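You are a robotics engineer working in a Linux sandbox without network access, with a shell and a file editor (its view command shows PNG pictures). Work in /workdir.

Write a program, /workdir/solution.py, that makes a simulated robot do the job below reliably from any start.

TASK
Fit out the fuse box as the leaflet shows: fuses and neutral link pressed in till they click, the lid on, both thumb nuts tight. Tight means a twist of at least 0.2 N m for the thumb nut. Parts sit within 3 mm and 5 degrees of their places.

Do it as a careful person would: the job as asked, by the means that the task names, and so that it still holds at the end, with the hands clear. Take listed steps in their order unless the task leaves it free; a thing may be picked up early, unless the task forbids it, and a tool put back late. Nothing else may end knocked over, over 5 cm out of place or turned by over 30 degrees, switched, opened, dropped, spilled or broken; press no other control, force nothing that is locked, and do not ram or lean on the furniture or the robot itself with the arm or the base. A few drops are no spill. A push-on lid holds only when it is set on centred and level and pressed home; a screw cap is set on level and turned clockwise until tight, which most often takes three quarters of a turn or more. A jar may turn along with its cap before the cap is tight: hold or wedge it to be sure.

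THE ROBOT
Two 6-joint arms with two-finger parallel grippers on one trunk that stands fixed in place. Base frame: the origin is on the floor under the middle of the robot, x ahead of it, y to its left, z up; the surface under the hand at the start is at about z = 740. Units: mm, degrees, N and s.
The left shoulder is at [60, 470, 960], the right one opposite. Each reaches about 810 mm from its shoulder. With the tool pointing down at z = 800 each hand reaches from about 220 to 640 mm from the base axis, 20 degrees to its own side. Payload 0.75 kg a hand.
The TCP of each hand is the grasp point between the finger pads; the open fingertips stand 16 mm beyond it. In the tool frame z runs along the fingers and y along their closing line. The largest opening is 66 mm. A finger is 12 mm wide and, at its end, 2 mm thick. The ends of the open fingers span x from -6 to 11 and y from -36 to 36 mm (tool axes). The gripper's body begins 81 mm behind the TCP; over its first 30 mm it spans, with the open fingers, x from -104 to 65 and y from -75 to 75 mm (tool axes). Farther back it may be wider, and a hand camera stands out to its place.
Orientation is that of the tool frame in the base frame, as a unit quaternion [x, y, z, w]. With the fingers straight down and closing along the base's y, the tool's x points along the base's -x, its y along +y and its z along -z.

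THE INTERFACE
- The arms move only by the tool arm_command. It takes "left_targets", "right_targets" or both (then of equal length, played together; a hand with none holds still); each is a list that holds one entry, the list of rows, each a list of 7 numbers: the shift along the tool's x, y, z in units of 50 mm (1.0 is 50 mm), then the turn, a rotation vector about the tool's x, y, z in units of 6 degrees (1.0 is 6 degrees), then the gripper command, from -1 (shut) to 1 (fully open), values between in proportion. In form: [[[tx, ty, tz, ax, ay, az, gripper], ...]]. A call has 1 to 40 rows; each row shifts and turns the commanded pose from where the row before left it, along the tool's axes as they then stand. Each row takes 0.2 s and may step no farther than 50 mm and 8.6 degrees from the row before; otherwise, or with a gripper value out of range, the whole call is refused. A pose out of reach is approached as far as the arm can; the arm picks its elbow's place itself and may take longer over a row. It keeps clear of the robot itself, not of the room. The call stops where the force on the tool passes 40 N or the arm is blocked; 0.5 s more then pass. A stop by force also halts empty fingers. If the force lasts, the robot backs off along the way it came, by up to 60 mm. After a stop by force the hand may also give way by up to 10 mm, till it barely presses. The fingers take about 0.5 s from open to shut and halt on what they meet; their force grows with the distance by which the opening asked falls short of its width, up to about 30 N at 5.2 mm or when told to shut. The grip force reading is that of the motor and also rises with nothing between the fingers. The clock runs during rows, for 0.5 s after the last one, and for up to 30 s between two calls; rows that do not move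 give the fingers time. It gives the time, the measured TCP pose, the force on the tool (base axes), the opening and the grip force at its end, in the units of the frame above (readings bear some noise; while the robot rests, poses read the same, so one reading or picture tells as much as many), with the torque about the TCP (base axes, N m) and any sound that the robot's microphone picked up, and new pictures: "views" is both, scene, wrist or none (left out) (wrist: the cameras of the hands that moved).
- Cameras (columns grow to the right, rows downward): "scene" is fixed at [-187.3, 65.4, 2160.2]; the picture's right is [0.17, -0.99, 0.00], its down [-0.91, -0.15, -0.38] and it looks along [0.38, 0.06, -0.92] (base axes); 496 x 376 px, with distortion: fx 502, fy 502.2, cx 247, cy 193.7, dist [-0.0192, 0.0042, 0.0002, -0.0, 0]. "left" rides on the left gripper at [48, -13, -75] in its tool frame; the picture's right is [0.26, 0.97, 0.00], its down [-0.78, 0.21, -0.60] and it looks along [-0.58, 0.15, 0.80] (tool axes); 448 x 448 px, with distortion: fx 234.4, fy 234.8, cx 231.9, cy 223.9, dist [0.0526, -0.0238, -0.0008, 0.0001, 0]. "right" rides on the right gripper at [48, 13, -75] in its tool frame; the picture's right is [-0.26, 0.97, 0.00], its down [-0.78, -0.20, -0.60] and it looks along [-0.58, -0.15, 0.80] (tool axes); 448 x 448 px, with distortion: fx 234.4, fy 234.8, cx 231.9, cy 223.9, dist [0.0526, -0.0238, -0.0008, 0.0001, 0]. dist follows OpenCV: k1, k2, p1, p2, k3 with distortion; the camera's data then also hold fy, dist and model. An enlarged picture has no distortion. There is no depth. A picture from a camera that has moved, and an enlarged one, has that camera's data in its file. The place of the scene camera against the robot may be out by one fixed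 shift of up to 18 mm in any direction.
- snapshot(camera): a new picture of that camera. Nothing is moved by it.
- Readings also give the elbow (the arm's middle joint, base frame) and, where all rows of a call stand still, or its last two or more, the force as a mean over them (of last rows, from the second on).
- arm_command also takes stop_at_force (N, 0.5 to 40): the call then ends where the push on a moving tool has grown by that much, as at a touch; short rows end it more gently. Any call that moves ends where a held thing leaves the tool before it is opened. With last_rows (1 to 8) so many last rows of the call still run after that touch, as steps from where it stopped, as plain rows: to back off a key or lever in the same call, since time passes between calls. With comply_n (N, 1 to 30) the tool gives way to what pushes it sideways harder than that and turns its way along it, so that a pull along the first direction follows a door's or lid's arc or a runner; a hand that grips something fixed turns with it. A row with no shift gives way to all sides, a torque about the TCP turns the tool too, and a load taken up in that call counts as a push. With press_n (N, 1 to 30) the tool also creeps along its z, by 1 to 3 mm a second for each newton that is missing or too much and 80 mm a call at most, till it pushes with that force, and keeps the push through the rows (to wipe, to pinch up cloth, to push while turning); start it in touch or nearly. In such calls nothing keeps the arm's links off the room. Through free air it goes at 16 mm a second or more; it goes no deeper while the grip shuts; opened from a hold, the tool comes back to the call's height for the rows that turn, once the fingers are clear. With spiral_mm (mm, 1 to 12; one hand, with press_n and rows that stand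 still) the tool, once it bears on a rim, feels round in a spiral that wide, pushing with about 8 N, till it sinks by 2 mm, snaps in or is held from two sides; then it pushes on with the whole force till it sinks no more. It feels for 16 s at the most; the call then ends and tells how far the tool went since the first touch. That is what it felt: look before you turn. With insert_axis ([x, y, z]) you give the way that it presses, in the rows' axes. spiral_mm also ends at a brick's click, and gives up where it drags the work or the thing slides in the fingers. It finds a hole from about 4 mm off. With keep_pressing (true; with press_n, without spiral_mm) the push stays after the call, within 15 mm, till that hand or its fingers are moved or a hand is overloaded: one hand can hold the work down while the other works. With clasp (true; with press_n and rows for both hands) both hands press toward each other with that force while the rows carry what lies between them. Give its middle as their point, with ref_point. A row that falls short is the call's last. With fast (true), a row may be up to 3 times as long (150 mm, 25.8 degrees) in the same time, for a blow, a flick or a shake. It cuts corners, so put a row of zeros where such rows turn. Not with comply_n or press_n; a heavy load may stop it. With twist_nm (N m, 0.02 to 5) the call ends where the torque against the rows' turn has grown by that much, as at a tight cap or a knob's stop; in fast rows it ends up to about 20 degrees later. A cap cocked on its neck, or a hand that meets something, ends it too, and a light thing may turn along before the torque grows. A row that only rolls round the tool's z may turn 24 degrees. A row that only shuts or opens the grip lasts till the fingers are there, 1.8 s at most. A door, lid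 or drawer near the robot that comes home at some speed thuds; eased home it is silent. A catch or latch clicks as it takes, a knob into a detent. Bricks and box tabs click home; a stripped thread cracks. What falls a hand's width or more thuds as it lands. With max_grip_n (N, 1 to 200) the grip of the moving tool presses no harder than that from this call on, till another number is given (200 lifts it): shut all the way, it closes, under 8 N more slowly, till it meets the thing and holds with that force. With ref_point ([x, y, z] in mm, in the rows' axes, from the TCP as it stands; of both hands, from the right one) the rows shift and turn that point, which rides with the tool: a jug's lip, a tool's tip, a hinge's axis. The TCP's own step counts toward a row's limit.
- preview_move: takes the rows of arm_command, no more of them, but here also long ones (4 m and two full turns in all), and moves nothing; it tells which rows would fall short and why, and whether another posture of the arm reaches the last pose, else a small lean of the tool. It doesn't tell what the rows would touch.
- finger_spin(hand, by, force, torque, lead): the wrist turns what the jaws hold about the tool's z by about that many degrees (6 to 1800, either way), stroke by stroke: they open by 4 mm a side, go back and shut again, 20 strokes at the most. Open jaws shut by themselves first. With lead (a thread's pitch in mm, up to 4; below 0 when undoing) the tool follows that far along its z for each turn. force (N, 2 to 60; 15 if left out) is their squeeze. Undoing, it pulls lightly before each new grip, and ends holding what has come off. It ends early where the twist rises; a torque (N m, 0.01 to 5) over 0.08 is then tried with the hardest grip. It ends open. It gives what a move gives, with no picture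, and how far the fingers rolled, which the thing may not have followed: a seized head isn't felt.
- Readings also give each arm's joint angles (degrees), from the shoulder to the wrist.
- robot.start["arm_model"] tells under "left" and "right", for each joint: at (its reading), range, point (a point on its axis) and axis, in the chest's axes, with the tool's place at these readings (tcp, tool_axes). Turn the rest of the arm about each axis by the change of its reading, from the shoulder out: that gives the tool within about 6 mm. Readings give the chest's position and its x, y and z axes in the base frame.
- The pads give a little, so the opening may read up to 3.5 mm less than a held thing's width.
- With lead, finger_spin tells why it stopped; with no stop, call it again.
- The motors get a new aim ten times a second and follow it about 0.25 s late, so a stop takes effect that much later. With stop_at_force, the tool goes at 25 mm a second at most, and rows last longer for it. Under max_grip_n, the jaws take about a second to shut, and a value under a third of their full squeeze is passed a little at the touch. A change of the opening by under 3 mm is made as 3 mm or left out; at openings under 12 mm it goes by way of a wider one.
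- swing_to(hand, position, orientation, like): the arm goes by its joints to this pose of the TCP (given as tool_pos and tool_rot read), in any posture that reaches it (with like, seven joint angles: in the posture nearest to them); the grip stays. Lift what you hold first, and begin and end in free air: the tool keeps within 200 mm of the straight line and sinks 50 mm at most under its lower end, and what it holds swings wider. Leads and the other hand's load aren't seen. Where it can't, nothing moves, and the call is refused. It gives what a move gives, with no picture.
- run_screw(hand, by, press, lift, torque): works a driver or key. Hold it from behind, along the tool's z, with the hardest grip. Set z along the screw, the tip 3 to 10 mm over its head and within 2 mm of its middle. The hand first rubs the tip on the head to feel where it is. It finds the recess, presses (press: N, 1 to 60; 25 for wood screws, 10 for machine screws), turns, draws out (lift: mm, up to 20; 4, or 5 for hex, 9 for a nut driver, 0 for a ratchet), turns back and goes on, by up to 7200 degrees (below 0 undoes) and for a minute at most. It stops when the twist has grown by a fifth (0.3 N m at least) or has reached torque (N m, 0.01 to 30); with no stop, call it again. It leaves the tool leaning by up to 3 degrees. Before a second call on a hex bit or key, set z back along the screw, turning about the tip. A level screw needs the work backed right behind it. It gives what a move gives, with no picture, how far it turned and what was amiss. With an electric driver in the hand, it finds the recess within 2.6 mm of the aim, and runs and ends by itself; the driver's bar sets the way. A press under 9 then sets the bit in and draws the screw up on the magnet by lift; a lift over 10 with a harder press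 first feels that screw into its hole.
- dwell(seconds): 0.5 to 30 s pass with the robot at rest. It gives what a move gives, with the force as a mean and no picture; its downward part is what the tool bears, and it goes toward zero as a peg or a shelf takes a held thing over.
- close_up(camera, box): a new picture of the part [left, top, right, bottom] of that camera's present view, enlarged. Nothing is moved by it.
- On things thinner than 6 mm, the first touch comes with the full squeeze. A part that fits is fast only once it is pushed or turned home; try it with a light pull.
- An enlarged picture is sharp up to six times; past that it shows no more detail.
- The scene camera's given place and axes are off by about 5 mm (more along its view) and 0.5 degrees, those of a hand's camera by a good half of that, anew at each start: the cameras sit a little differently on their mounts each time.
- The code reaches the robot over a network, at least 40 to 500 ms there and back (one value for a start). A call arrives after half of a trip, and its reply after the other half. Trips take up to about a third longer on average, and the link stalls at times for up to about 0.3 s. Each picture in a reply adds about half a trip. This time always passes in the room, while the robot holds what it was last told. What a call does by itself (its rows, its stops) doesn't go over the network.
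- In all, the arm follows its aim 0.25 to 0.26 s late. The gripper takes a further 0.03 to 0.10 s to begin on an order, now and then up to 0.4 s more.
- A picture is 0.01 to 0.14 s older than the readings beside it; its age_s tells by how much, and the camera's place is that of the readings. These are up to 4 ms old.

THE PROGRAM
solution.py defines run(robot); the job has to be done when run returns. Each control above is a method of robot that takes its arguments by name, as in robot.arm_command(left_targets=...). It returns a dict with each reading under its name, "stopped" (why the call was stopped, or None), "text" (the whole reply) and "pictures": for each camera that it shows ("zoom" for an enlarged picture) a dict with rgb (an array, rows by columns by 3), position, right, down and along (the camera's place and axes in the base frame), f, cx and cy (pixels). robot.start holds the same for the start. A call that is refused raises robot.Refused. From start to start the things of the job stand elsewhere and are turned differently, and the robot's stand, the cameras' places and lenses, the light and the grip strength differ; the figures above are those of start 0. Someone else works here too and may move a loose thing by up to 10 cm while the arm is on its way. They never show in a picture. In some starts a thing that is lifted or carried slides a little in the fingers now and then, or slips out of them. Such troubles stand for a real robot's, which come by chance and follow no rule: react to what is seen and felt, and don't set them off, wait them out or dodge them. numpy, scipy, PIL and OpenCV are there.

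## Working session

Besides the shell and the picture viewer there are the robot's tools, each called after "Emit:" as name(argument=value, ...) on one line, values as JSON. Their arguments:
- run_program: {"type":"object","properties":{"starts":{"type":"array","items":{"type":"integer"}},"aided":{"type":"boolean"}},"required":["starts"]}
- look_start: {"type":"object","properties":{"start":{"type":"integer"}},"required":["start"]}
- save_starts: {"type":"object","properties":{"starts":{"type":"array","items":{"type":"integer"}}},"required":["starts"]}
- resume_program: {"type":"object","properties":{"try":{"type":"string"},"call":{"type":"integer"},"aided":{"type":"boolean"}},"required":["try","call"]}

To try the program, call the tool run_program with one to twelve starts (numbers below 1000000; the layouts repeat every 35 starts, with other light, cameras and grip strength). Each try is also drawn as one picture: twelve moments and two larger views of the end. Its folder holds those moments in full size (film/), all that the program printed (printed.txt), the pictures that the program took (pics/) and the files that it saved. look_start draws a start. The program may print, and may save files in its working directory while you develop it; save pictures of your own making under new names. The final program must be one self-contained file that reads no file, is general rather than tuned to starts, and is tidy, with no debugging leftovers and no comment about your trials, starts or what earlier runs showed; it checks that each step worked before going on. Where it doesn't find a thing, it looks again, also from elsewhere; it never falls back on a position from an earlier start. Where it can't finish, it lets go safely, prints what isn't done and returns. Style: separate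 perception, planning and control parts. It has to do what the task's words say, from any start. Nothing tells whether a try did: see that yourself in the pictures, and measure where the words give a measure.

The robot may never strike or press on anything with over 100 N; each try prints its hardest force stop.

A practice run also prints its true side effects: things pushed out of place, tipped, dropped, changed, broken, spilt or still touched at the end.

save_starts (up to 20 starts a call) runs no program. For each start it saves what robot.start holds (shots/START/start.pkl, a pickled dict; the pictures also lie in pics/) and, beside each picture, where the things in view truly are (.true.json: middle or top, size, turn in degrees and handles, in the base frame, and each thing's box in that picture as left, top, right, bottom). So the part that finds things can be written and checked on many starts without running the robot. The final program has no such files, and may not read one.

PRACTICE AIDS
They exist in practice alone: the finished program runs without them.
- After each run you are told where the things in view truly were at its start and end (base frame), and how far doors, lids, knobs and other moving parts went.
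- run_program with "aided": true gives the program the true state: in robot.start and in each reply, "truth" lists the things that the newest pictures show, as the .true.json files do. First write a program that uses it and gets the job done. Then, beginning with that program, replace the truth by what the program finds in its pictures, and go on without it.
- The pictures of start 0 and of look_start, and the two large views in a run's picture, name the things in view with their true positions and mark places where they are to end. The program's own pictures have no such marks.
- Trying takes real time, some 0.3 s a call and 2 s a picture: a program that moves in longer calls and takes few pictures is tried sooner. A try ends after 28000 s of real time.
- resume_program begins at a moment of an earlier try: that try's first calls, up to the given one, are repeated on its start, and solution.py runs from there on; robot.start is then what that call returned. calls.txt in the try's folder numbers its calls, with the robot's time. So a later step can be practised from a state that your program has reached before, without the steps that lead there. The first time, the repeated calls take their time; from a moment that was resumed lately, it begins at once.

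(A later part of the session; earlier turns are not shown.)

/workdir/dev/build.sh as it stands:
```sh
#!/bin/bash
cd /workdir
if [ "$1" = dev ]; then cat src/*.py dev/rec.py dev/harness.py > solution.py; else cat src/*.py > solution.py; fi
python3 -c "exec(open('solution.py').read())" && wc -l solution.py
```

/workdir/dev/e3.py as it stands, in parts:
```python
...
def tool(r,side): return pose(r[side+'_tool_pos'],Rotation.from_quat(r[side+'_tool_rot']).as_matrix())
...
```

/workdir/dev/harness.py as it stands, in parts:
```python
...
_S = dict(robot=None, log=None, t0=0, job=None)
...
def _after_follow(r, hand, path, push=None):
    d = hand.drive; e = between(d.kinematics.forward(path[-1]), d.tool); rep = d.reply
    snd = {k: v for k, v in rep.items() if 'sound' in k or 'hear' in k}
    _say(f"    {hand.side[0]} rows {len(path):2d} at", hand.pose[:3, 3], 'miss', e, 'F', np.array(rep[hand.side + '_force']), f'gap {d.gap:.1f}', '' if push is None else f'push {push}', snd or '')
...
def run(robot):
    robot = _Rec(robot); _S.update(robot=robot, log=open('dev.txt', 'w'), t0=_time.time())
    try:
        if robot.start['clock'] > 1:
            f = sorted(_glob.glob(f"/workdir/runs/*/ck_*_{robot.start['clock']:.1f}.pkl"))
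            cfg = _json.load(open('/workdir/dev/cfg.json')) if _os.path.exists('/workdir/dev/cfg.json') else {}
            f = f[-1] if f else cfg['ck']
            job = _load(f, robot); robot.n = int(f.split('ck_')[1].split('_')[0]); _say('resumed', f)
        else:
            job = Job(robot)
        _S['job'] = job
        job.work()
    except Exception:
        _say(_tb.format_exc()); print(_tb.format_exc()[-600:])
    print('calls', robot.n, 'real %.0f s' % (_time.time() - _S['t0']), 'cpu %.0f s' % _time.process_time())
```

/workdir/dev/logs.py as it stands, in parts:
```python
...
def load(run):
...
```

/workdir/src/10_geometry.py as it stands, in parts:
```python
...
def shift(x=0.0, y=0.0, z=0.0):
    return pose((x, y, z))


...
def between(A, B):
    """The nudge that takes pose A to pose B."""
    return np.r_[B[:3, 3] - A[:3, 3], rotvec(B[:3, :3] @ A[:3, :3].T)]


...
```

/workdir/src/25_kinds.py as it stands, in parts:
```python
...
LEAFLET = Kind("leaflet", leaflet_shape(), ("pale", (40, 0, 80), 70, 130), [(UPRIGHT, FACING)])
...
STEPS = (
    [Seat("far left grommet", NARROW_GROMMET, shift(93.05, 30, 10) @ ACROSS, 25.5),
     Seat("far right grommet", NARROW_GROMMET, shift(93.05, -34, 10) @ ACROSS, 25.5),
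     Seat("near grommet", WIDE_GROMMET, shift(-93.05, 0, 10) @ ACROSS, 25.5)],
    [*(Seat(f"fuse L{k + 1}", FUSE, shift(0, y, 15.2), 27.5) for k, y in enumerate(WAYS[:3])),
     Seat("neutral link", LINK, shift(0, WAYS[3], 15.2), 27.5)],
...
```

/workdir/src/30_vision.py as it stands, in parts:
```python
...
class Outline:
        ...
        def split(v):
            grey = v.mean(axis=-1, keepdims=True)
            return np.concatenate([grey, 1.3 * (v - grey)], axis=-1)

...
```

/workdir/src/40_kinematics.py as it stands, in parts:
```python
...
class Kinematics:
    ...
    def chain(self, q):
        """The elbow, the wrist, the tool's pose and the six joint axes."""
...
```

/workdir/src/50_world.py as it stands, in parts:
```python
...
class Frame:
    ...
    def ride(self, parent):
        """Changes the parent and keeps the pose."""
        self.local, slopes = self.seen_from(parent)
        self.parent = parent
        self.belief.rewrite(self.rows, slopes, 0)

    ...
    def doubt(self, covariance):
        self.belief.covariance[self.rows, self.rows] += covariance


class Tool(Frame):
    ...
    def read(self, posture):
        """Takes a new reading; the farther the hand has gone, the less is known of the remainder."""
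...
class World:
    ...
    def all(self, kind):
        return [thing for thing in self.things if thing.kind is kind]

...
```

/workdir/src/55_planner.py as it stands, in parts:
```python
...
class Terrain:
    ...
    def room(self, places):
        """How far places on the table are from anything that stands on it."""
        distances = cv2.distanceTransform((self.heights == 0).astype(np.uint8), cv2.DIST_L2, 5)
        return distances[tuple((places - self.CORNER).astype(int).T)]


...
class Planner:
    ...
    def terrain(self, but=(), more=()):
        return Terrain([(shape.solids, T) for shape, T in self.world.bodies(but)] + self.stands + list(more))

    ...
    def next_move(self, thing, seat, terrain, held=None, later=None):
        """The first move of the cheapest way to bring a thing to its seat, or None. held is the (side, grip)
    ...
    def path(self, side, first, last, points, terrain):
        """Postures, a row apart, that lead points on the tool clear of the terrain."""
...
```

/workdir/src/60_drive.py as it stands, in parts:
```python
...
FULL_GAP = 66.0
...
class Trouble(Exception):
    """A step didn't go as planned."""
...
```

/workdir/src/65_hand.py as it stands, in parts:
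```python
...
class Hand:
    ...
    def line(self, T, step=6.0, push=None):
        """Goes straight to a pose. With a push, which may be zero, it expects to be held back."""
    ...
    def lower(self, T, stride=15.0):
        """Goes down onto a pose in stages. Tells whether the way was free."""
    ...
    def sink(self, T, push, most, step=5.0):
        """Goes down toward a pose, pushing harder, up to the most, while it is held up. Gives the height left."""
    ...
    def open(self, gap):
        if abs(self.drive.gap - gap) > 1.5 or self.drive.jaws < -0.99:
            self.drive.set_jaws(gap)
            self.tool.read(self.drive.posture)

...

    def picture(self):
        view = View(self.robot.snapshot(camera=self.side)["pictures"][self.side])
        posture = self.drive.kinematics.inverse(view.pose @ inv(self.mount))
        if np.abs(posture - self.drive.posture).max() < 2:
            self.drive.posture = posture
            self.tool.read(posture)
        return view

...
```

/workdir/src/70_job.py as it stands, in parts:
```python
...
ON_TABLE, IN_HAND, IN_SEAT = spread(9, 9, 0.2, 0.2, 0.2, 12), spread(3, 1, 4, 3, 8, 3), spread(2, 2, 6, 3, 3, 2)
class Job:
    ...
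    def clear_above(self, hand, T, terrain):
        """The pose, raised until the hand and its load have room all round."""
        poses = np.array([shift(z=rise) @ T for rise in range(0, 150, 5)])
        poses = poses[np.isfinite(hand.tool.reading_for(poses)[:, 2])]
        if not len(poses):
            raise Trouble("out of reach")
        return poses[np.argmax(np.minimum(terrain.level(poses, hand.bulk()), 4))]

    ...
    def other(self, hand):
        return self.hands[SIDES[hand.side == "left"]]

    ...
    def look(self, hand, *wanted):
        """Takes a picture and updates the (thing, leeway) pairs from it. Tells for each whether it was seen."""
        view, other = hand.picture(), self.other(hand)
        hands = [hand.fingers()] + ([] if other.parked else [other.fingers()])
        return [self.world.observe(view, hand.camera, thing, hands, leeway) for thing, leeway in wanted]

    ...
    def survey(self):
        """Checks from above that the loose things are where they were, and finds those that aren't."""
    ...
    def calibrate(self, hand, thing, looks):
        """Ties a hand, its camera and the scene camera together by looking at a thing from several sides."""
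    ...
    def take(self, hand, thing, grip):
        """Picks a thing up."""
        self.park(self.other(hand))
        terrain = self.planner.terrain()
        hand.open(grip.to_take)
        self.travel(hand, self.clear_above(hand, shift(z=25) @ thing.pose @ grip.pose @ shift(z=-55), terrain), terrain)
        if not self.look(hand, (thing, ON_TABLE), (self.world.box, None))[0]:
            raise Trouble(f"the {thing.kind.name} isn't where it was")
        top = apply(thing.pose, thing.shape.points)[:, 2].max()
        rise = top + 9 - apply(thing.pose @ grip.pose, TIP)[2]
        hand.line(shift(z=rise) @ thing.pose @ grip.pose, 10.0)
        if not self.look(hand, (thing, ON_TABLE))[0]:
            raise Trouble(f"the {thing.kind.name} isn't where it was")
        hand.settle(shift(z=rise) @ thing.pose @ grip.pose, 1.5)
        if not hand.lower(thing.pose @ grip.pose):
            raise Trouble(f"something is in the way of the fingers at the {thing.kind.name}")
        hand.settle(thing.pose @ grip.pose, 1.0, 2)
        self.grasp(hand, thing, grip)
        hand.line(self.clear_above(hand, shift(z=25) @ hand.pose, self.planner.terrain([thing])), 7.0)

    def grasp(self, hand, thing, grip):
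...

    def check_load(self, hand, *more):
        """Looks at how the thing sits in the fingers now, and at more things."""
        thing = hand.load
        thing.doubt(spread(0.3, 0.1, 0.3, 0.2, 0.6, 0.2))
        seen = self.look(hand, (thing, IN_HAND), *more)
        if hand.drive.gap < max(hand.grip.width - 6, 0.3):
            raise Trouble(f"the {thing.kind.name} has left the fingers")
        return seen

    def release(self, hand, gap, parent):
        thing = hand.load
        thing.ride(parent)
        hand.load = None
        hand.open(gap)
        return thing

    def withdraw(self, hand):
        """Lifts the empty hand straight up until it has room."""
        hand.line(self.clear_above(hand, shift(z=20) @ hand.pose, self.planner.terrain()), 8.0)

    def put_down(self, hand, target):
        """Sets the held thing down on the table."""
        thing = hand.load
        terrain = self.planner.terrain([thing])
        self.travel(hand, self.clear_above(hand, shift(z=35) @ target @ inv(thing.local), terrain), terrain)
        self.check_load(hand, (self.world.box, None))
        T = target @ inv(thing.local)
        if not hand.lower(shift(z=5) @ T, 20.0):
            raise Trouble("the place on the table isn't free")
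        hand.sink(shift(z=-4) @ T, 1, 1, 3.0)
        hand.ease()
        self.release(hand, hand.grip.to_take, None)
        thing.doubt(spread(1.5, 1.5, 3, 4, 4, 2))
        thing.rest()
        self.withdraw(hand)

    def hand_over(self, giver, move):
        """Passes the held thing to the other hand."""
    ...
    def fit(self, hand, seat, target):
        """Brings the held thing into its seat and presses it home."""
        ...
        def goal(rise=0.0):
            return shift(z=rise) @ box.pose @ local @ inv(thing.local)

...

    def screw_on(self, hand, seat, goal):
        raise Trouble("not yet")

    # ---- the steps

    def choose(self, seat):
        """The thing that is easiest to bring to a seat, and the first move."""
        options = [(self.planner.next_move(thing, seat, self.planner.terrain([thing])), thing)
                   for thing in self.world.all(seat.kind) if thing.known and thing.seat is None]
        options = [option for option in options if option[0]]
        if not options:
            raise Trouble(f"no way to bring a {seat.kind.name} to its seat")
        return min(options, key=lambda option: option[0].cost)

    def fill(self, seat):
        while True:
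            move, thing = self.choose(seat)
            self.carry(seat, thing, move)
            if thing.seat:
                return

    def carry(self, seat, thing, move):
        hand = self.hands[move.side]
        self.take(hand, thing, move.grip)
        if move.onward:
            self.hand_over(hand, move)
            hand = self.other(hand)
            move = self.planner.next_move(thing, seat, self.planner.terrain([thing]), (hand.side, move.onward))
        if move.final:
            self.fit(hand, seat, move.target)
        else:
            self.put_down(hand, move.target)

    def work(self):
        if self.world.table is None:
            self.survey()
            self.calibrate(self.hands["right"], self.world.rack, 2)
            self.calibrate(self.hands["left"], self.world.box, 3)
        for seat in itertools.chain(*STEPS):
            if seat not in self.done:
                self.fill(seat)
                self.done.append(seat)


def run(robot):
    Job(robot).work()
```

```bash
cd /workdir && cat dev/core.py dev/logs.py; cat runs/009_start0/dev.txt | head -120
```

```text
import glob, sys, os
sys.path.insert(0,'/workdir/dev')
for _f in sorted(glob.glob('/workdir/src/*.py')):
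    exec(compile(open(_f).read(), _f, 'exec'))
from logs import load, pic
import json, pickle
from PIL import Image
np.set_printoptions(precision=2, suppress=True, linewidth=170)
def ldpic(f):
    f=f[:-4] if f.endswith('.png') else f
    if not f.startswith('/'): 
        r,n=f.split('/'); f=sorted(glob.glob(f'/workdir/runs/{r}*/pics/{n}*.png'))[0][:-4]
    z=json.load(open(f+'.json')); z['rgb']=np.array(Image.open(f+'.png').convert('RGB')); return z
def overlay(view, items, scale=1.5, gain=1.0, text=None, others=None):
    im=cv2.resize(np.clip(view.rgb*float(gain),0,255).astype(np.uint8),None,fx=scale,fy=scale,interpolation=cv2.INTER_CUBIC)
    for k,(shape,T) in enumerate(items):
        o=Outline(view,shape,T,items[:k]+items[k+1:]+list(others or []),3000)
        if not len(o): continue
        _,px,ac=o.place(T); off,q=o.measure(T,3)
        for p,a,e,qq in zip(px,ac,off,q):
            p=(p+0.5)*scale-0.5
            cv2.circle(im,(int(p[0]*16),int(p[1]*16)),12,(0,255,0) if abs(e)<1.5 and qq>0.3 else (255,0,255),-1,cv2.LINE_AA,4)
    if text: cv2.putText(im,text,(4,16),0,0.5,(255,255,0),1,cv2.LINE_AA)
    return im
def grid(ims,cols,out='/workdir/tmp/a.png'):
    w=max(i.shape[1] for i in ims); h=max(i.shape[0] for i in ims); rows=(len(ims)+cols-1)//cols
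    S=np.zeros((h*rows,w*cols,3),np.uint8)
    for k,i in enumerate(ims): S[k//cols*h:k//cols*h+i.shape[0],k%cols*w:k%cols*w+i.shape[1]]=i
    Image.fromarray(S).save(out)
def bundle(make, p, free, obs, poses, priors=None, reaches=(6,4,3,2,2), psig=3.0, known_ground=True, verbose=True):
    """obs: list of dict(view, g=pose index, arg=make argument, others, pre=fixed transform before pose, post=after). priors: {g:(T,cov)}"""
    from scipy.spatial import cKDTree
    p=dict(p); poses=list(poses); n=len(free); p0=dict(p); priors=priors or {}
    for reach in reaches:
        cache={}
        blocks=[]
        for ob in obs:
            arg=ob.get('arg'); mk=(lambda q:make(q)) if arg is None else (lambda q:make(q,arg))
            if arg not in cache:
                sh=mk(p); Ds=[]
                for k in free:
                    a=mk({**p,k:p[k]+0.02})
                    d,ix=cKDTree(np.c_[a.sample,a.first+a.second]).query(np.c_[sh.sample,sh.first+sh.second])
                    D=a.sample[ix]-sh.sample; D-=np.sum(D*sh.tangent,1)[:,None]*sh.tangent; D[np.linalg.norm(D,axis=1)>0.3]=0; Ds.append(D)
                cache[arg]=sh,Ds
            sh,Ds=cache[arg]; v=ob['view']; pre=ob.get('pre',np.eye(4)); T=pre@poses[ob['g']]
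            o=Outline(v,sh,T,ob.get('others',()),4000,known_ground)
            if len(o)<8: continue
            off,q=o.measure(T,reach*ob.get('rs',1)); J=o.jacobian(T)@reframe(pre[:3,:3]); _,px,ac=o.place(T)
            Jp=np.array([np.sum((v.project(apply(T,o.point+D[o.index]))-px)*ac,1)/0.02 for D in Ds]).reshape(n,len(o)).T
            blocks.append((ob['g'],off,q*o.weight*ob.get('w',1),J,Jp,ob.get('rs',1)))
        m=n+6*len(poses); x=np.zeros(m)
        for sc in (reach,0.5*reach,0.35*reach,0.35*reach):
            H=np.diag(np.r_[np.full(n,1/psig**2),np.tile(np.repeat(1/np.square([30,10.]),3),len(poses))]); g=np.zeros(m)
            g[:n]=np.array([p0[k]-p[k] for k in free])/psig**2
            for i,(T0,cov) in priors.items():
                ix=n+6*i+np.arange(6); I=np.linalg.inv(cov); H[np.ix_(ix,ix)]+=I; g[ix]-=I@between(T0,poses[i])
            for i,off,w,J,Jp,rs in blocks:
                ix=np.r_[np.arange(n),n+6*i+np.arange(6)]; A=np.c_[Jp,J]
                w=w/(1+((off-A@x[ix])/sc/rs)**2)**2
                H[np.ix_(ix,ix)]+=A.T*w@A; g[ix]+=A.T@(w*off)
            x=np.linalg.solve(H,g)
        for j,k in enumerate(free): p[k]+=x[j]
        poses=[nudge(T,x[n+6*i:n+6*i+6]) for i,T in enumerate(poses)]
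    sd=np.sqrt(np.diag(np.linalg.inv(H)))[:n]
    if verbose: print(', '.join(f'{k}={p[k]:.2f}'+(f'(±{s:.1f})' if s>0.15 else '') for k,s in zip(free,sd)))
    return p,poses
def tool(r,side): return pose(r[side+'_tool_pos'],Rotation.from_quat(r[side+'_tool_rot']).as_matrix())
import pickle, cv2, glob, numpy as np
def load(run):
    if not run.startswith('/'):
        run = (glob.glob(f'/workdir/runs/{run}') or sorted(glob.glob(f'/workdir/runs/{run}*')))[-1]
    out=[]
    with open(run+'/log.pkl','rb') as f:
        while True:
            try: out.append(pickle.load(f))
            except EOFError: break
    return out
def pic(p):
    p=dict(p)
    if p['rgb'].ndim<3: p['rgb']=cv2.imdecode(p['rgb'],1)[...,::-1].copy()
    return p
   0     0s   survey
   0     0s   park left
   2     8s     l rows 27 at [ 217.7  761.2 1099.7] miss [-2.3  1.2 -0.3 -0.1  0.5  0. ] F [-0.8  1.3 -1.3] gap 66.0  
   2     8s   park right
   4    17s     r rows 25 at [ 219.1 -758.9 1099.6] miss [-0.9  1.1 -0.4  0.1 -0.1 -0. ] F [-2.1  4.4 -4.6] gap 66.0  
  11    40s   calibrate right
  11    40s   park left
  13    62s     r rows 33 at [463.1 -16.6 925.9] miss [-0.3  1.2 -0.6 -0.1  0.1  0.2] F [ 0.6  0.2 -2.4] gap 51.1  
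  14    64s       see  fingers            sup 0.83 n 282 d [-0.  -2.1  3.7 -0.3 -0.2  0.3]
  14    64s       see  rack#1             sup 0.57 n 822 d [ 24.3 -12.9  -3.   -1.1  -1.5  -0.6]
  14    64s       see  fuse box#2         sup 0.67 n 348 d [ 0.3  2.9 -2.9  0.1  0.6  0.2]
  14    65s       see  neutral link#6     sup 0.66 n 239 d [-1.8  0.8  0.  -0.1 -0.1 -1.8]
  14    65s       see  thumb nut#7        sup 0.78 n 125 d [ 1.6 -2.  -1.6  0.2  0.   0.1]
  14    65s       see  thumb nut#8        sup 0.76 n 125 d [ 1.2 -3.1 -1.5  0.2 -0.   0.4]
  14    65s       see  fuse#9             sup 0.72 n 302 d [ 0.   0.1 -0.2  0.1  0.  -0.1]
  14    65s       see  fuse#10            sup 0.64 n 649 d [ 0.4  0.9 -3.8 -0.5 -0.6  0.1]
  14    66s       see  fuse#11            sup 0.63 n 452 d [ 1.   0.8 -1.7 -0.  -0.7 -0.2]
  14    66s       see  partition#15       sup 0.68 n 327 d [-0.   1.1 -0.9  4.  -0.1  0.7]
  14    66s       see  partition#16       sup 0.67 n 264 d [ 0.7  0.9 -0.1  2.6 -0.   0. ]
  14    66s       see  partition#17       sup 0.54 n 328 d [-1.1  0.2  0.3 -2.5 -0.1 -0.1]
  17    82s     r rows 44 at [448.8 -30.3 918.8] miss [ 1.8  0.1 -0.3  0.  -0.3 -0.2] F [3.5 3.3 1. ] gap 36.1  
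  18    83s       see  fingers            sup 0.59 n 283 d [-0.  -0.3  0.7  0.  -0.   0.1]
  18    83s       see  rack#1             sup 0.58 n 369 d [ 1.7  4.8  6.2  1.2 -1.   0.3]
  18    83s       see  fuse box#2         sup 0.54 n 501 d [-1.   0.1  0.9  0.  -0.   0.2]
  18    84s       see  lid#5              sup 0.02 n  12 d [-0.   0.   0.   0.   0.  -0.1]
  18    84s       see  thumb nut#7        sup 0.84 n 118 d [ 0.6  0.2 -0.2 -0.1 -0.1  0.3]
  18    84s       see  fuse#9             sup 0.67 n 334 d [-0.2 -0.2 -1.1  0.1  0.2  0.3]
  18    84s       see  fuse#10            sup 0.61 n 603 d [-0.2 -0.2 -1.  -0.1 -0.   0.1]
  18    84s       see  fuse#11            sup 0.65 n 581 d [ 0.   0.1 -0.6  0.2  0.  -0.3]
  18    84s       see  narrow grommet#13  sup 0.72 n 247 d [ 1.   1.3 -0.7 -0.1  0.   5.6]
  18    84s       see  narrow grommet#14  sup 0.75 n 330 d [-1.3  1.5 -0.9 -0.2  0.   2.4]
  18    84s       see  partition#15       sup 0.74 n 229 d [ 0.7  1.4 -1.1  0.3 -0.6 -0.6]
  18    84s       see  partition#16       sup 0.75 n 329 d [-0.4  0.3  0.1  0.2  0.1 -0.3]
  18    84s       see  partition#17       sup 0.74 n 252 d [ 0.6  0.2  0.1  0.2 -0.  -0.4]
  18    84s   calibrate left
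  18    84s   park right
  20    98s     r rows 43 at [ 222.2 -759.4 1101.1] miss [ 2.1  0.6  0.9 -0.  -0.   0.4] F [-0.2 -1.  -0.1] gap 36.1  
  22   106s     l rows 22 at [418.  246.2 972.1] miss [-1.8 -0.7 -1.2 -0.1  0.1 -0.2] F [-2.   1.2 -2.4] gap 51.1  
  23   107s       see  fingers            sup 0.77 n 282 d [ 2.6 -3.1 -1.5  0.2 -0.2 -0.3]
  23   108s       see  fuse box#2         sup 0.68 n 900 d [18.9 -1.6 -3.4  1.2 -2.4 -0.3]
  23   108s       see  rack#1             sup 0.48 n  50 d [-0.9  1.5 -4.8  0.8  0.1 -0.1]
  23   108s       see  green cover#3      sup 0.75 n 648 d [ 1.1 -1.8  0.8 -0.1  0.5  0.2]
  23   108s       see  lid#5              sup 0.40 n 171 d [ 3.4  0.6  1.   0.1 -0.2 10.1]
  23   108s       see  fuse#9             sup 0.50 n 235 d [ 0.8  0.4 -2.1  0.  -0.1 -0.1]
  23   109s       see  fuse#10            sup 0.71 n 641 d [ 0.2  0.2 -2.7  0.2 -0.1 -0.3]
  23   109s       see  fuse#11            sup 0.70 n  72 d [ 0.8 -0.4  0.2 -0.   0.  -0. ]
  23   109s       see  wide grommet#12    sup 0.86 n 124 d [-0.2  0.2 -0.7  0.1 -0.1 -0. ]
  23   109s       see  narrow grommet#13  sup 0.77 n  49 d [-0.4 -0.6 -0.4 -0.   0.  -1.6]
  23   109s       see  partition#15       sup 0.84 n 132 d [ 0.5 -0.6  0.9  0.1 -0.1  0.4]
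  23   109s       see  partition#16       sup 0.88 n  75 d [-0.5 -0.5  0.3 -0.  -0.1  0.2]
  25   118s     l rows 18 at [425.  261.8 973.1] miss [-0.5 -0.4 -0.2 -0.   0.1  0.1] F [ 0.1 -0.4 -1.1] gap 36.1  
  26   119s       see  fingers            sup 0.71 n 282 d [ 0.1 -0.1  0.8 -0.   0.1 -0.1]
  26   120s       see  fuse box#2         sup 0.69 n 900 d [-1.1 -1.6  0.8  0.1 -0.1 -0. ]
  26   120s       see  lid#5              sup 0.17 n 684 d [-3.8  5.3  7.2  0.6 -0.3  0.7]
  26   121s       see  fuse#10            sup 0.41 n 183 d [ 1.   0.8 -1.6  0.  -0.2 -0.2]
  26   121s       see  wide grommet#12    sup 0.89 n 283 d [-0.6  0.  -0.9  0.1 -0.1  0. ]
  26   121s       see  narrow grommet#14  sup 0.85 n 304 d [ 0.5  0.2 -0.7 -0.1 -0.1  0.1]
  29   135s     l rows 39 at [403.7 256.7 972.7] miss [ 0.7 -1.4 -0.6 -0.2  0.1  0.1] F [ 3.7 -2.4  0.4] gap 20.9  
  30   136s       see  fingers            sup 0.69 n 283 d [-0.1  0.3  0.9 -0.3 -0.6  0.1]
  30   137s       see  fuse box#2         sup 0.71 n 900 d [ 1.6 -0.4  1.2  0.2 -0.2  0.1]
  30   137s       see  green cover#3      sup 0.78 n 495 d [-0.3 -0.3  0.5 -0.1  0.2  0.1]
  30   137s       see  yellow cover#4     sup 0.83 n 253 d [ 1.5  1.5 -3.4  0.1 -0.1  0.4]
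  30   137s       see  neutral link#6     sup 0.77 n 388 d [ 0.7 -0.4 -2.1  0.4 -0.3  0.2]
  30   137s       see  fuse#10            sup 0.70 n 603 d [-0.2  0.3 -0.3 -0.2  0.1 -0.1]
  30   137s       see  fuse#11            sup 0.65 n 596 d [-0.   0.3 -0.3  0.   0.2 -0. ]
  30   137s       see  wide grommet#12    sup 0.66 n  38 d [-0.4  0.5  0.1 -0.   0.   0.1]
  30   137s       see  narrow grommet#13  sup 0.66 n  57 d [ 0.1  0.1 -0.  -0.   0.  -1.6]
  31   141s TAKE left narrow grommet#14 [233.  114.4 752.7] width 17.9 lean 0 q [ 65.3  30.1 108.2  -2.6  40.2  -9.7]
  31   141s   park right
  32   142s Traceback (most recent call last):
  File "solution.py", line 1932, in run
    job.work()
    ~~~~~~~~^^
  File "solution.py", line 1826, in work
    self.fill(seat)
    ~~~~~~~~~^^^^^^
  File "solution.py", line 1803, in fill
    self.carry(seat, thing, move)
    ~~~~~~~~~~^^^^^^^^^^^^^^^^^^^
  File "solution.py", line 1809, in carry
    self.take(hand, thing, move.grip)
    ~~~~~~~~~^^^^^^^^^^^^^^^^^^^^^^^^
  File "solution.py", line 1891, in w
    r = fn(*a, **k)
  File "solution.py", line 1673, in take
    self.travel(hand, self.clear_above(hand, shift(z=25) @ thing.pose @ grip.pose @ shift(z=-55), terrain), terrain)
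                      ~~~~~~~~~~~~~~~~^^^^^^^^^^^^^^^^^^^^^^^^^^^^^^^^^^^^^^^^^^^^^^^^^^^^^^^^^^^^^^^^^^^^
  File "solution.py", line 1593, in clear_above
    poses = poses[np.isfinite(hand.tool.reading_for(poses)[:, 2])]
                              ~~~~~~~~~~~~~~~~~~~~~^^^^^^^
  File "solution.py", line 991, in reading_for
    return self.kinematics.inverse(nudge(T, -self.remainder)) - self.offsets
                                   ~~~~~^^^^^^^^^^^^^^^^^^^^
  File "solution.py", line 60, in nudge
    return pose(T[:3, 3] + d[:3], rot(d[3:]) @ T[:3, :3])
                ~~~~~~~~~^~~~~~~
ValueError: operands could not be broadcast together with shapes (3,4) (3,) 
```

```bash
cd /workdir && python3 - <<'EOF'
import re
p='src/70_job.py'; s=open(p).read()

s=s.replace('''    def check_load(self, hand, *more):''','''    def neighbours(self, thing):
        """(thing, leeway) pairs for the box and for what stands close to a thing."""
        def gap(other):
            return np.linalg.norm((other.pose - thing.pose)[:2, 3]) - other.shape.radius - thing.shape.radius

        return [(other, None) for other in self.world.things if other.known and other is not thing and other.seat is None
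                and (other is self.world.box or (other.kind is not LEAFLET and gap(other) < 25))]

    def check_load(self, hand, *more):''')
s=s.replace('''        if not self.look(hand, (thing, ON_TABLE), (self.world.box, None))[0]:''','''        if not self.look(hand, (thing, ON_TABLE), *self.neighbours(thing))[0]:''')

s=s.replace('''    def screw_on(self, hand, seat, goal):
        raise Trouble("not yet")
''','''    def screw_on(self, hand, seat, goal):
        hand.sink(goal(), 1, 3, 3.0)
        for _ in range(4):
            reply = hand.spin(720, 0.3, 1.0)
            print(reply["stopped"], reply["text"][-400:])
            if reply["stopped"]:
                break
        thing = self.release(hand, hand.grip.to_take, self.world.box)
        thing.doubt(IN_SEAT)
        self.withdraw(hand)
        self.look(hand, (self.world.box, None), (thing, IN_SEAT))
        thing.seat = seat
        print(seat.name, np.round(between(seat.pose, thing.local), 1))

    def recover(self):
        """Gets the hands free after a step went wrong, and takes stock."""
        for hand in self.hands.values():
            if hand.parked:
                continue
            if hand.load and not hand.holds():
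                hand.load.known = False
                hand.load.ride(None)
                hand.load = None
            if hand.load is None:
                hand.open(max(hand.drive.gap + 7, 14))
            self.withdraw(hand)
        self.survey()
''')
s=s.replace('''        if hand.drive.gap < max(hand.grip.width - 6, 0.3):
            raise Trouble(f"the {thing.kind.name} has left the fingers")''','''        if not hand.holds():
            raise Trouble(f"the {thing.kind.name} has left the fingers")''')
s=s.replace('''        """Lifts the empty hand straight up until it has room."""
        hand.line(self.clear_above(hand, shift(z=20) @ hand.pose, self.planner.terrain()), 8.0)''','''        """Lifts the hand straight up until it has room."""
        hand.line(self.clear_above(hand, shift(z=20) @ hand.pose, self.planner.terrain([hand.load])), 8.0)''')
s=s.replace('''        hand.line(self.clear_above(hand, shift(z=25) @ hand.pose, self.planner.terrain([thing])), 7.0)
''','''        self.withdraw(hand)
''')
old=s[s.index('    def choose(self, seat):'):]
new='''    def choose(self, seat):
        """The thing that is easiest to bring to a seat, and the first move."""
        held = {hand.load: (hand.side, hand.grip) for hand in self.hands.values() if hand.load}
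        options = [(self.planner.next_move(thing, seat, self.planner.terrain([thing]), held.get(thing)), thing)
                   for thing in held or self.world.all(seat.kind) if thing.known and thing.seat is None]
        options = [option for option in options if option[0]]
        if not options:
            raise Trouble(f"no way to bring a {seat.kind.name} to its seat")
        return min(options, key=lambda option: option[0].cost)

    def carry(self, seat, thing, move):
        hand = self.hands[move.side]
        if hand.load is None:
            self.take(hand, thing, move.grip)
        if move.final:
            self.fit(hand, seat, move.target)
        elif move.onward:
            self.hand_over(hand, move)
        else:
            self.put_down(hand, move.target)

    def fill(self, seat):
        """Brings a thing into a seat. Tells whether that worked."""
        setbacks, upset = 0, False
        while not any(thing.seat is seat for thing in self.world.things):
            try:
                if upset:
                    self.recover()
                upset = False
                move, thing = self.choose(seat)
                self.carry(seat, thing, move)
            except Trouble as trouble:
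                print(f"{seat.name}: {trouble}")
                setbacks, upset = setbacks + 1, True
                if setbacks > 3:
                    return False
        return True

    def work(self):
        if self.world.table is None:
            self.survey()
            self.calibrate(self.hands["right"], self.world.rack, 2)
            self.calibrate(self.hands["left"], self.world.box, 3)
        for seat in itertools.chain(*STEPS):
            if seat not in self.done:
                if not self.fill(seat):
                    return
                self.done.append(seat)


def run(robot):
    Job(robot).work()
'''
s=s.replace(old,new)
open(p,'w').write(s)

p='src/65_hand.py'; s=open(p).read()
s=s.replace('''    def picture(self):''','''    def holds(self):
        return self.drive.gap > max(self.grip.width - 6, 0.3)

    def spin(self, degrees, torque, pitch):
        """Screws on what the fingers hold; they end open."""
        self.drive.command, self.drive.jaws = None, 1.0
        reply = self.drive.take(self.robot.finger_spin(hand=self.side, by=degrees, force=20, torque=torque, lead=pitch))
        self.drive.jaws = 2 * self.drive.gap / FULL_GAP - 1
        self.tool.read(self.drive.posture)
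        return reply

    def picture(self):''')
open(p,'w').write(s)

p='dev/harness.py'; s=open(p).read()
s=s.replace('''        _S['job'] = job
        job.work()''','''        _S['job'] = job
        cfg = _json.load(open('/workdir/dev/cfg.json')) if _os.path.exists('/workdir/dev/cfg.json') else {}
        _st = _os.getcwd().split('start')[-1]
        only = cfg.get('only', {}).get(_st)
        if only: job.done = [s for s in itertools.chain(*STEPS) if not any(o in s.name for o in only)]
        if cfg.get('script'): exec(open(cfg['script']).read(), dict(_G, job=job, robot=robot))
        else: job.work()''')
s=s.replace('''    snd = {k: v for k, v in rep.items() if 'sound' in k or 'hear' in k}''','''    snd = [l for l in rep['text'].split('\\n') if any(w in l.lower() for w in ('sound', 'click', 'thud', 'crack', 'hear'))]''')
open(p,'w').write(s)
EOF
cat > dev/cfg.json <<'EOF'
{"only": {"0": ["grommet"], "1": ["fuse", "link"], "2": ["partition", "cover"], "8": ["lid", "nut"]}}
EOF
dev/build.sh dev; python3 - <<'EOF'
import sys; sys.path.insert(0,'/workdir/dev')
from logs import load
L=load('010_start0')
for n,name,kw,rep in L:
    if name=='arm_command': print(rep['text']); print(rep.keys()); break
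EOF
```

```text
1998 solution.py
clock: 110.8
left_tool_pos: [409.8, 251.2, 972.1]
left_tool_rot: [0.86, 0.49, 0.134, -0.055]
left_force: [2.7, -1.6, -1.4]
left_mean force: [2.92, -2.04, -0.44]
left_torque: [-0.07, -0.06, -0.03]
left_finger_gap: 32.0
left_gripper_force: 0.1
left_joint angles: [40.0, 12.1, 0.0, 92.9, -17.2, 76.3, -76.3]
left_elbow: [152.8, 392.2, 1240.9]
right_tool_pos: [218.8, -769.5, 1099.2]
right_tool_rot: [0.506, 0.862, -0.025, 0.0]
right_force: [0.2, 0.2, -0.1]
right_mean force: [0.09, -0.12, -0.11]
right_torque: [0.0, 0.01, -0.02]
right_finger_gap: 36.1
right_gripper_force: 0.0
right_joint angles: [-60.6, -4.5, 0.0, 87.7, -2.5, 95.3, 0.0]
right_elbow: [77.9, -501.2, 1264.0]
left joints allow a turn about the tool's z of: [90.0, -250.0]
chest position: [0.2, 0.2, 960.0]
chest axes: [[1.0, 0.0, 0.0], [0.0, 1.0, 0.0], [0.0, 0.0, 1.0]]
dict_keys(['stopped', 'text', 'clock', 'left_tool_pos', 'left_tool_rot', 'left_force', 'left_mean force', 'left_torque', 'left_finger_gap', 'left_gripper_force', 'left_joint angles', 'left_elbow', 'right_tool_pos', 'right_tool_rot', 'right_force', 'right_mean force', 'right_torque', 'right_finger_gap', 'right_gripper_force', 'right_joint angles', 'right_elbow', "left joints allow a turn about the tool's z of", 'chest position', 'chest axes', 'truth', 'pictures'])
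```

Emit:
run_program(starts=[0,1,2,8], aided=true)

```text
start 0: the program ran to its end; ended at 295 s after 128 calls; force stops 0; side effects: fb out2 is still touched; picture: runs/011_start0/film.png
truly, at the start (base frame, mm): wide grommet middle [249.0, 221.0, 753.0], turned 95.0 degrees; narrow grommet middle [536.0, 386.0, 753.0], turned -31.0 degrees; narrow grommet middle [240.0, 114.0, 753.0], turned -75.0 degrees; partition middle [513.0, 58.0, 779.0], turned -90.0 degrees; partition middle [513.0, 13.0, 779.0], turned -90.0 degrees; partition middle [513.0, -29.0, 779.0], turned -90.0 degrees; terminal cover middle [346.0, -277.0, 752.0], turned -4.0 degrees; terminal cover middle [243.0, 390.0, 752.0], turned 118.0 degrees; box lid middle [548.0, 611.0, 778.0], turned -94.0 degrees; blade fuse middle [419.0, -23.0, 754.0], turned -17.0 degrees; blade fuse middle [343.0, 57.0, 754.0], turned -168.0 degrees; blade fuse middle [315.0, -29.0, 754.0], turned 89.0 degrees; neutral link middle [291.0, -120.0, 751.0], turned 144.0 degrees; thumb nut middle [492.0, -103.0, 750.0], turned 29.0 degrees; thumb nut middle [504.0, -196.0, 750.0], turned -104.0 degrees; leaflet middle [714.0, 134.0, 873.0], turned -91.0 degrees
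truly, at the end (base frame, mm): wide grommet middle [249.0, 221.0, 753.0], turned 95.0 degrees; narrow grommet middle [536.0, 386.0, 753.0], turned -31.0 degrees; narrow grommet middle [515.0, 278.0, 789.0], turned 90.0 degrees; partition middle [513.0, 58.0, 779.0], turned -90.0 degrees; partition middle [513.0, 13.0, 779.0], turned -90.0 degrees; partition middle [513.0, -29.0, 779.0], turned -90.0 degrees; terminal cover middle [346.0, -277.0, 752.0], turned -4.0 degrees; terminal cover middle [243.0, 390.0, 752.0], turned 118.0 degrees; box lid middle [548.0, 611.0, 778.0], turned -94.0 degrees; blade fuse middle [419.0, -23.0, 754.0], turned -17.0 degrees; blade fuse middle [343.0, 57.0, 754.0], turned -168.0 degrees; blade fuse middle [315.0, -29.0, 754.0], turned 89.0 degrees; neutral link middle [291.0, -120.0, 751.0], turned 144.0 degrees; thumb nut middle [492.0, -103.0, 750.0], turned 29.0 degrees; thumb nut middle [504.0, -196.0, 750.0], turned -104.0 degrees; leaflet middle [714.0, 134.0, 873.0], turned -91.0 degrees
far left grommet: the narrow grommet didn't enter
far left grommet: the narrow grommet didn't enter
far left grommet: the narrow grommet didn't enter
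far left grommet: the narrow grommet didn't enter
calls 128 real 506 s cpu 36 s

start 1: the program ran to its end; ended at 175 s after 79 calls; force stops 0; side effects: none; picture: runs/011_start1/film.png
truly, at the start (base frame, mm): wide grommet middle [263.0, 129.0, 753.0], turned 47.0 degrees; narrow grommet middle [276.0, 58.0, 753.0], turned -115.0 degrees; narrow grommet middle [539.0, 79.0, 753.0], turned 137.0 degrees; partition middle [513.0, -91.0, 779.0], turned -90.0 degrees; partition middle [513.0, -136.0, 779.0], turned -90.0 degrees; partition middle [513.0, -179.0, 779.0], turned -90.0 degrees; terminal cover middle [357.0, -250.0, 752.0], turned 74.0 degrees; terminal cover middle [245.0, 411.0, 752.0], turned 66.0 degrees; box lid middle [459.0, 393.0, 778.0], turned -63.0 degrees; blade fuse middle [278.0, 221.0, 754.0], turned -11.0 degrees; blade fuse middle [380.0, -66.0, 754.0], turned -79.0 degrees; blade fuse middle [348.0, -428.0, 754.0], turned 36.0 degrees; neutral link middle [256.0, -300.0, 751.0], turned -110.0 degrees; thumb nut middle [445.0, -223.0, 750.0], turned -9.0 degrees; thumb nut middle [499.0, -258.0, 750.0], turned -149.0 degrees
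truly, at the end (base frame, mm): wide grommet middle [263.0, 129.0, 753.0], turned 47.0 degrees; narrow grommet middle [276.0, 58.0, 753.0], turned -115.0 degrees; narrow grommet middle [539.0, 79.0, 753.0], turned 137.0 degrees; partition middle [513.0, -91.0, 779.0], turned -90.0 degrees; partition middle [513.0, -136.0, 779.0], turned -90.0 degrees; partition middle [513.0, -179.0, 779.0], turned -90.0 degrees; terminal cover middle [357.0, -250.0, 752.0], turned 74.0 degrees; terminal cover middle [245.0, 411.0, 752.0], turned 66.0 degrees; box lid middle [459.0, 393.0, 778.0], turned -63.0 degrees; blade fuse middle [278.0, 221.0, 754.0], turned -11.0 degrees; blade fuse middle [380.0, -66.0, 754.0], turned -79.0 degrees; blade fuse middle [348.0, -428.0, 754.0], turned 36.0 degrees; neutral link middle [256.0, -300.0, 751.0], turned -110.0 degrees; thumb nut middle [445.0, -223.0, 750.0], turned -9.0 degrees; thumb nut middle [499.0, -258.0, 750.0], turned -149.0 degrees
fuse L1: the fuse isn't where it was
fuse L1: the fuse isn't where it was
fuse L1: the fuse isn't where it was
fuse L1: the fuse isn't where it was
calls 79 real 246 s cpu 38 s

start 2: the program ran to its end; ended at 519 s after 261 calls; force stops 0; side effects: none; picture: runs/011_start2/film.png
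truly, at the start (base frame, mm): wide grommet middle [252.0, 244.0, 753.0], turned -163.0 degrees; narrow grommet middle [248.0, 61.0, 753.0], turned 96.0 degrees; narrow grommet middle [517.0, 357.0, 753.0], turned 175.0 degrees; partition middle [513.0, 8.0, 779.0], turned -90.0 degrees; partition middle [513.0, -37.0, 779.0], turned -90.0 degrees; partition middle [513.0, -79.0, 779.0], turned -90.0 degrees; terminal cover middle [463.0, -305.0, 752.0], turned -35.0 degrees; terminal cover middle [266.0, 476.0, 752.0], turned 61.0 degrees; box lid middle [552.0, 580.0, 778.0], turned 95.0 degrees; blade fuse middle [327.0, -13.0, 754.0], turned -33.0 degrees; blade fuse middle [417.0, -41.0, 754.0], turned -3.0 degrees; blade fuse middle [517.0, -169.0, 754.0], turned 82.0 degrees; neutral link middle [332.0, -228.0, 751.0], turned -84.0 degrees; thumb nut middle [251.0, 151.0, 750.0], turned 5.0 degrees; thumb nut middle [634.0, -179.0, 750.0], turned -176.0 degrees; leaflet middle [718.0, 87.0, 873.0], turned -95.0 degrees
truly, at the end (base frame, mm): wide grommet middle [252.0, 244.0, 753.0], turned -163.0 degrees; narrow grommet middle [248.0, 61.0, 753.0], turned 96.0 degrees; narrow grommet middle [517.0, 357.0, 753.0], turned 175.0 degrees; partition middle [420.0, 248.0, 790.0], turned -89.0 degrees; partition middle [424.0, 200.0, 779.0], turned -90.0 degrees; partition middle [423.0, 152.0, 779.0], turned 90.0 degrees; terminal cover middle [463.0, -305.0, 752.0], turned -35.0 degrees; terminal cover middle [481.0, 200.0, 782.0], turned 90.0 degrees; box lid middle [552.0, 580.0, 778.0], turned 95.0 degrees; blade fuse middle [327.0, -13.0, 754.0], turned -33.0 degrees; blade fuse middle [417.0, -41.0, 754.0], turned -3.0 degrees; blade fuse middle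 [517.0, -169.0, 754.0], turned 82.0 degrees; neutral link middle [332.0, -228.0, 751.0], turned -84.0 degrees; thumb nut middle [251.0, 151.0, 750.0], turned 5.0 degrees; thumb nut middle [634.0, -179.0, 750.0], turned -176.0 degrees
partition 1 [ 3.  -3.6 -2.4 -2.4  1.2  2.9]
partition 2 [ 0.3  0.4 -1.9  0.1  0.6  0.3]
partition 3 [-0.4  0.2 -2.7  0.2  0.8  0.3]
green cover [ 0.4 -0.3  0.2  0.4 -2.5  0.1]
yellow cover: no way to bring a yellow cover to its seat
yellow cover: no way to bring a yellow cover to its seat
yellow cover: no way to bring a yellow cover to its seat
yellow cover: no way to bring a yellow cover to its seat
calls 261 real 911 s cpu 54 s

start 8: the program ran to its end; ended at 301 s after 145 calls; force stops 0; side effects: fb nut2 is still touched; picture: runs/011_start8/film.png
truly, at the start (base frame, mm): wide grommet middle [325.0, -53.0, 753.0], turned -84.0 degrees; narrow grommet middle [314.0, 299.0, 753.0], turned -89.0 degrees; narrow grommet middle [367.0, -53.0, 753.0], turned -112.0 degrees; partition middle [513.0, -42.0, 779.0], turned -90.0 degrees; partition middle [513.0, -87.0, 779.0], turned -90.0 degrees; partition middle [513.0, -129.0, 779.0], turned -90.0 degrees; terminal cover middle [416.0, -119.0, 752.0], turned -88.0 degrees; terminal cover middle [252.0, 451.0, 752.0], turned -64.0 degrees; box lid middle [473.0, 448.0, 778.0], turned -95.0 degrees; blade fuse middle [249.0, 3.0, 754.0], turned -139.0 degrees; blade fuse middle [319.0, -231.0, 754.0], turned 57.0 degrees; blade fuse middle [254.0, -94.0, 754.0], turned 71.0 degrees; neutral link middle [618.0, -210.0, 751.0], turned -79.0 degrees; thumb nut middle [579.0, -279.0, 750.0], turned 91.0 degrees; thumb nut middle [448.0, -277.0, 750.0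], turned -80.0 degrees
truly, at the end (base frame, mm): wide grommet middle [325.0, -53.0, 753.0], turned -84.0 degrees; narrow grommet middle [314.0, 299.0, 753.0], turned -89.0 degrees; narrow grommet middle [367.0, -53.0, 753.0], turned -112.0 degrees; partition middle [513.0, -42.0, 779.0], turned -90.0 degrees; partition middle [513.0, -87.0, 779.0], turned -90.0 degrees; partition middle [513.0, -129.0, 779.0], turned -90.0 degrees; terminal cover middle [416.0, -119.0, 752.0], turned -88.0 degrees; terminal cover middle [252.0, 451.0, 752.0], turned -64.0 degrees; box lid middle [424.0, 149.0, 814.0], turned -90.0 degrees; blade fuse middle [249.0, 3.0, 754.0], turned -139.0 degrees; blade fuse middle [319.0, -231.0, 754.0], turned 57.0 degrees; blade fuse middle [254.0, -94.0, 754.0], turned 71.0 degrees; neutral link middle [618.0, -210.0, 751.0], turned -79.0 degrees; thumb nut middle [579.0, -279.0, 750.0], turned 91.0 degrees; thumb nut middle [237.0, -714.0, 1200.0], turned 98.0 degrees
lid [ 2.7 -0.9  3.6 -0.  -0.  -0.3]
far thumb nut: the place on the table isn't free
far thumb nut: the place on the table isn't free
far thumb nut: the place on the table isn't free
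far thumb nut: out of reach
calls 145 real 522 s cpu 37 s
```

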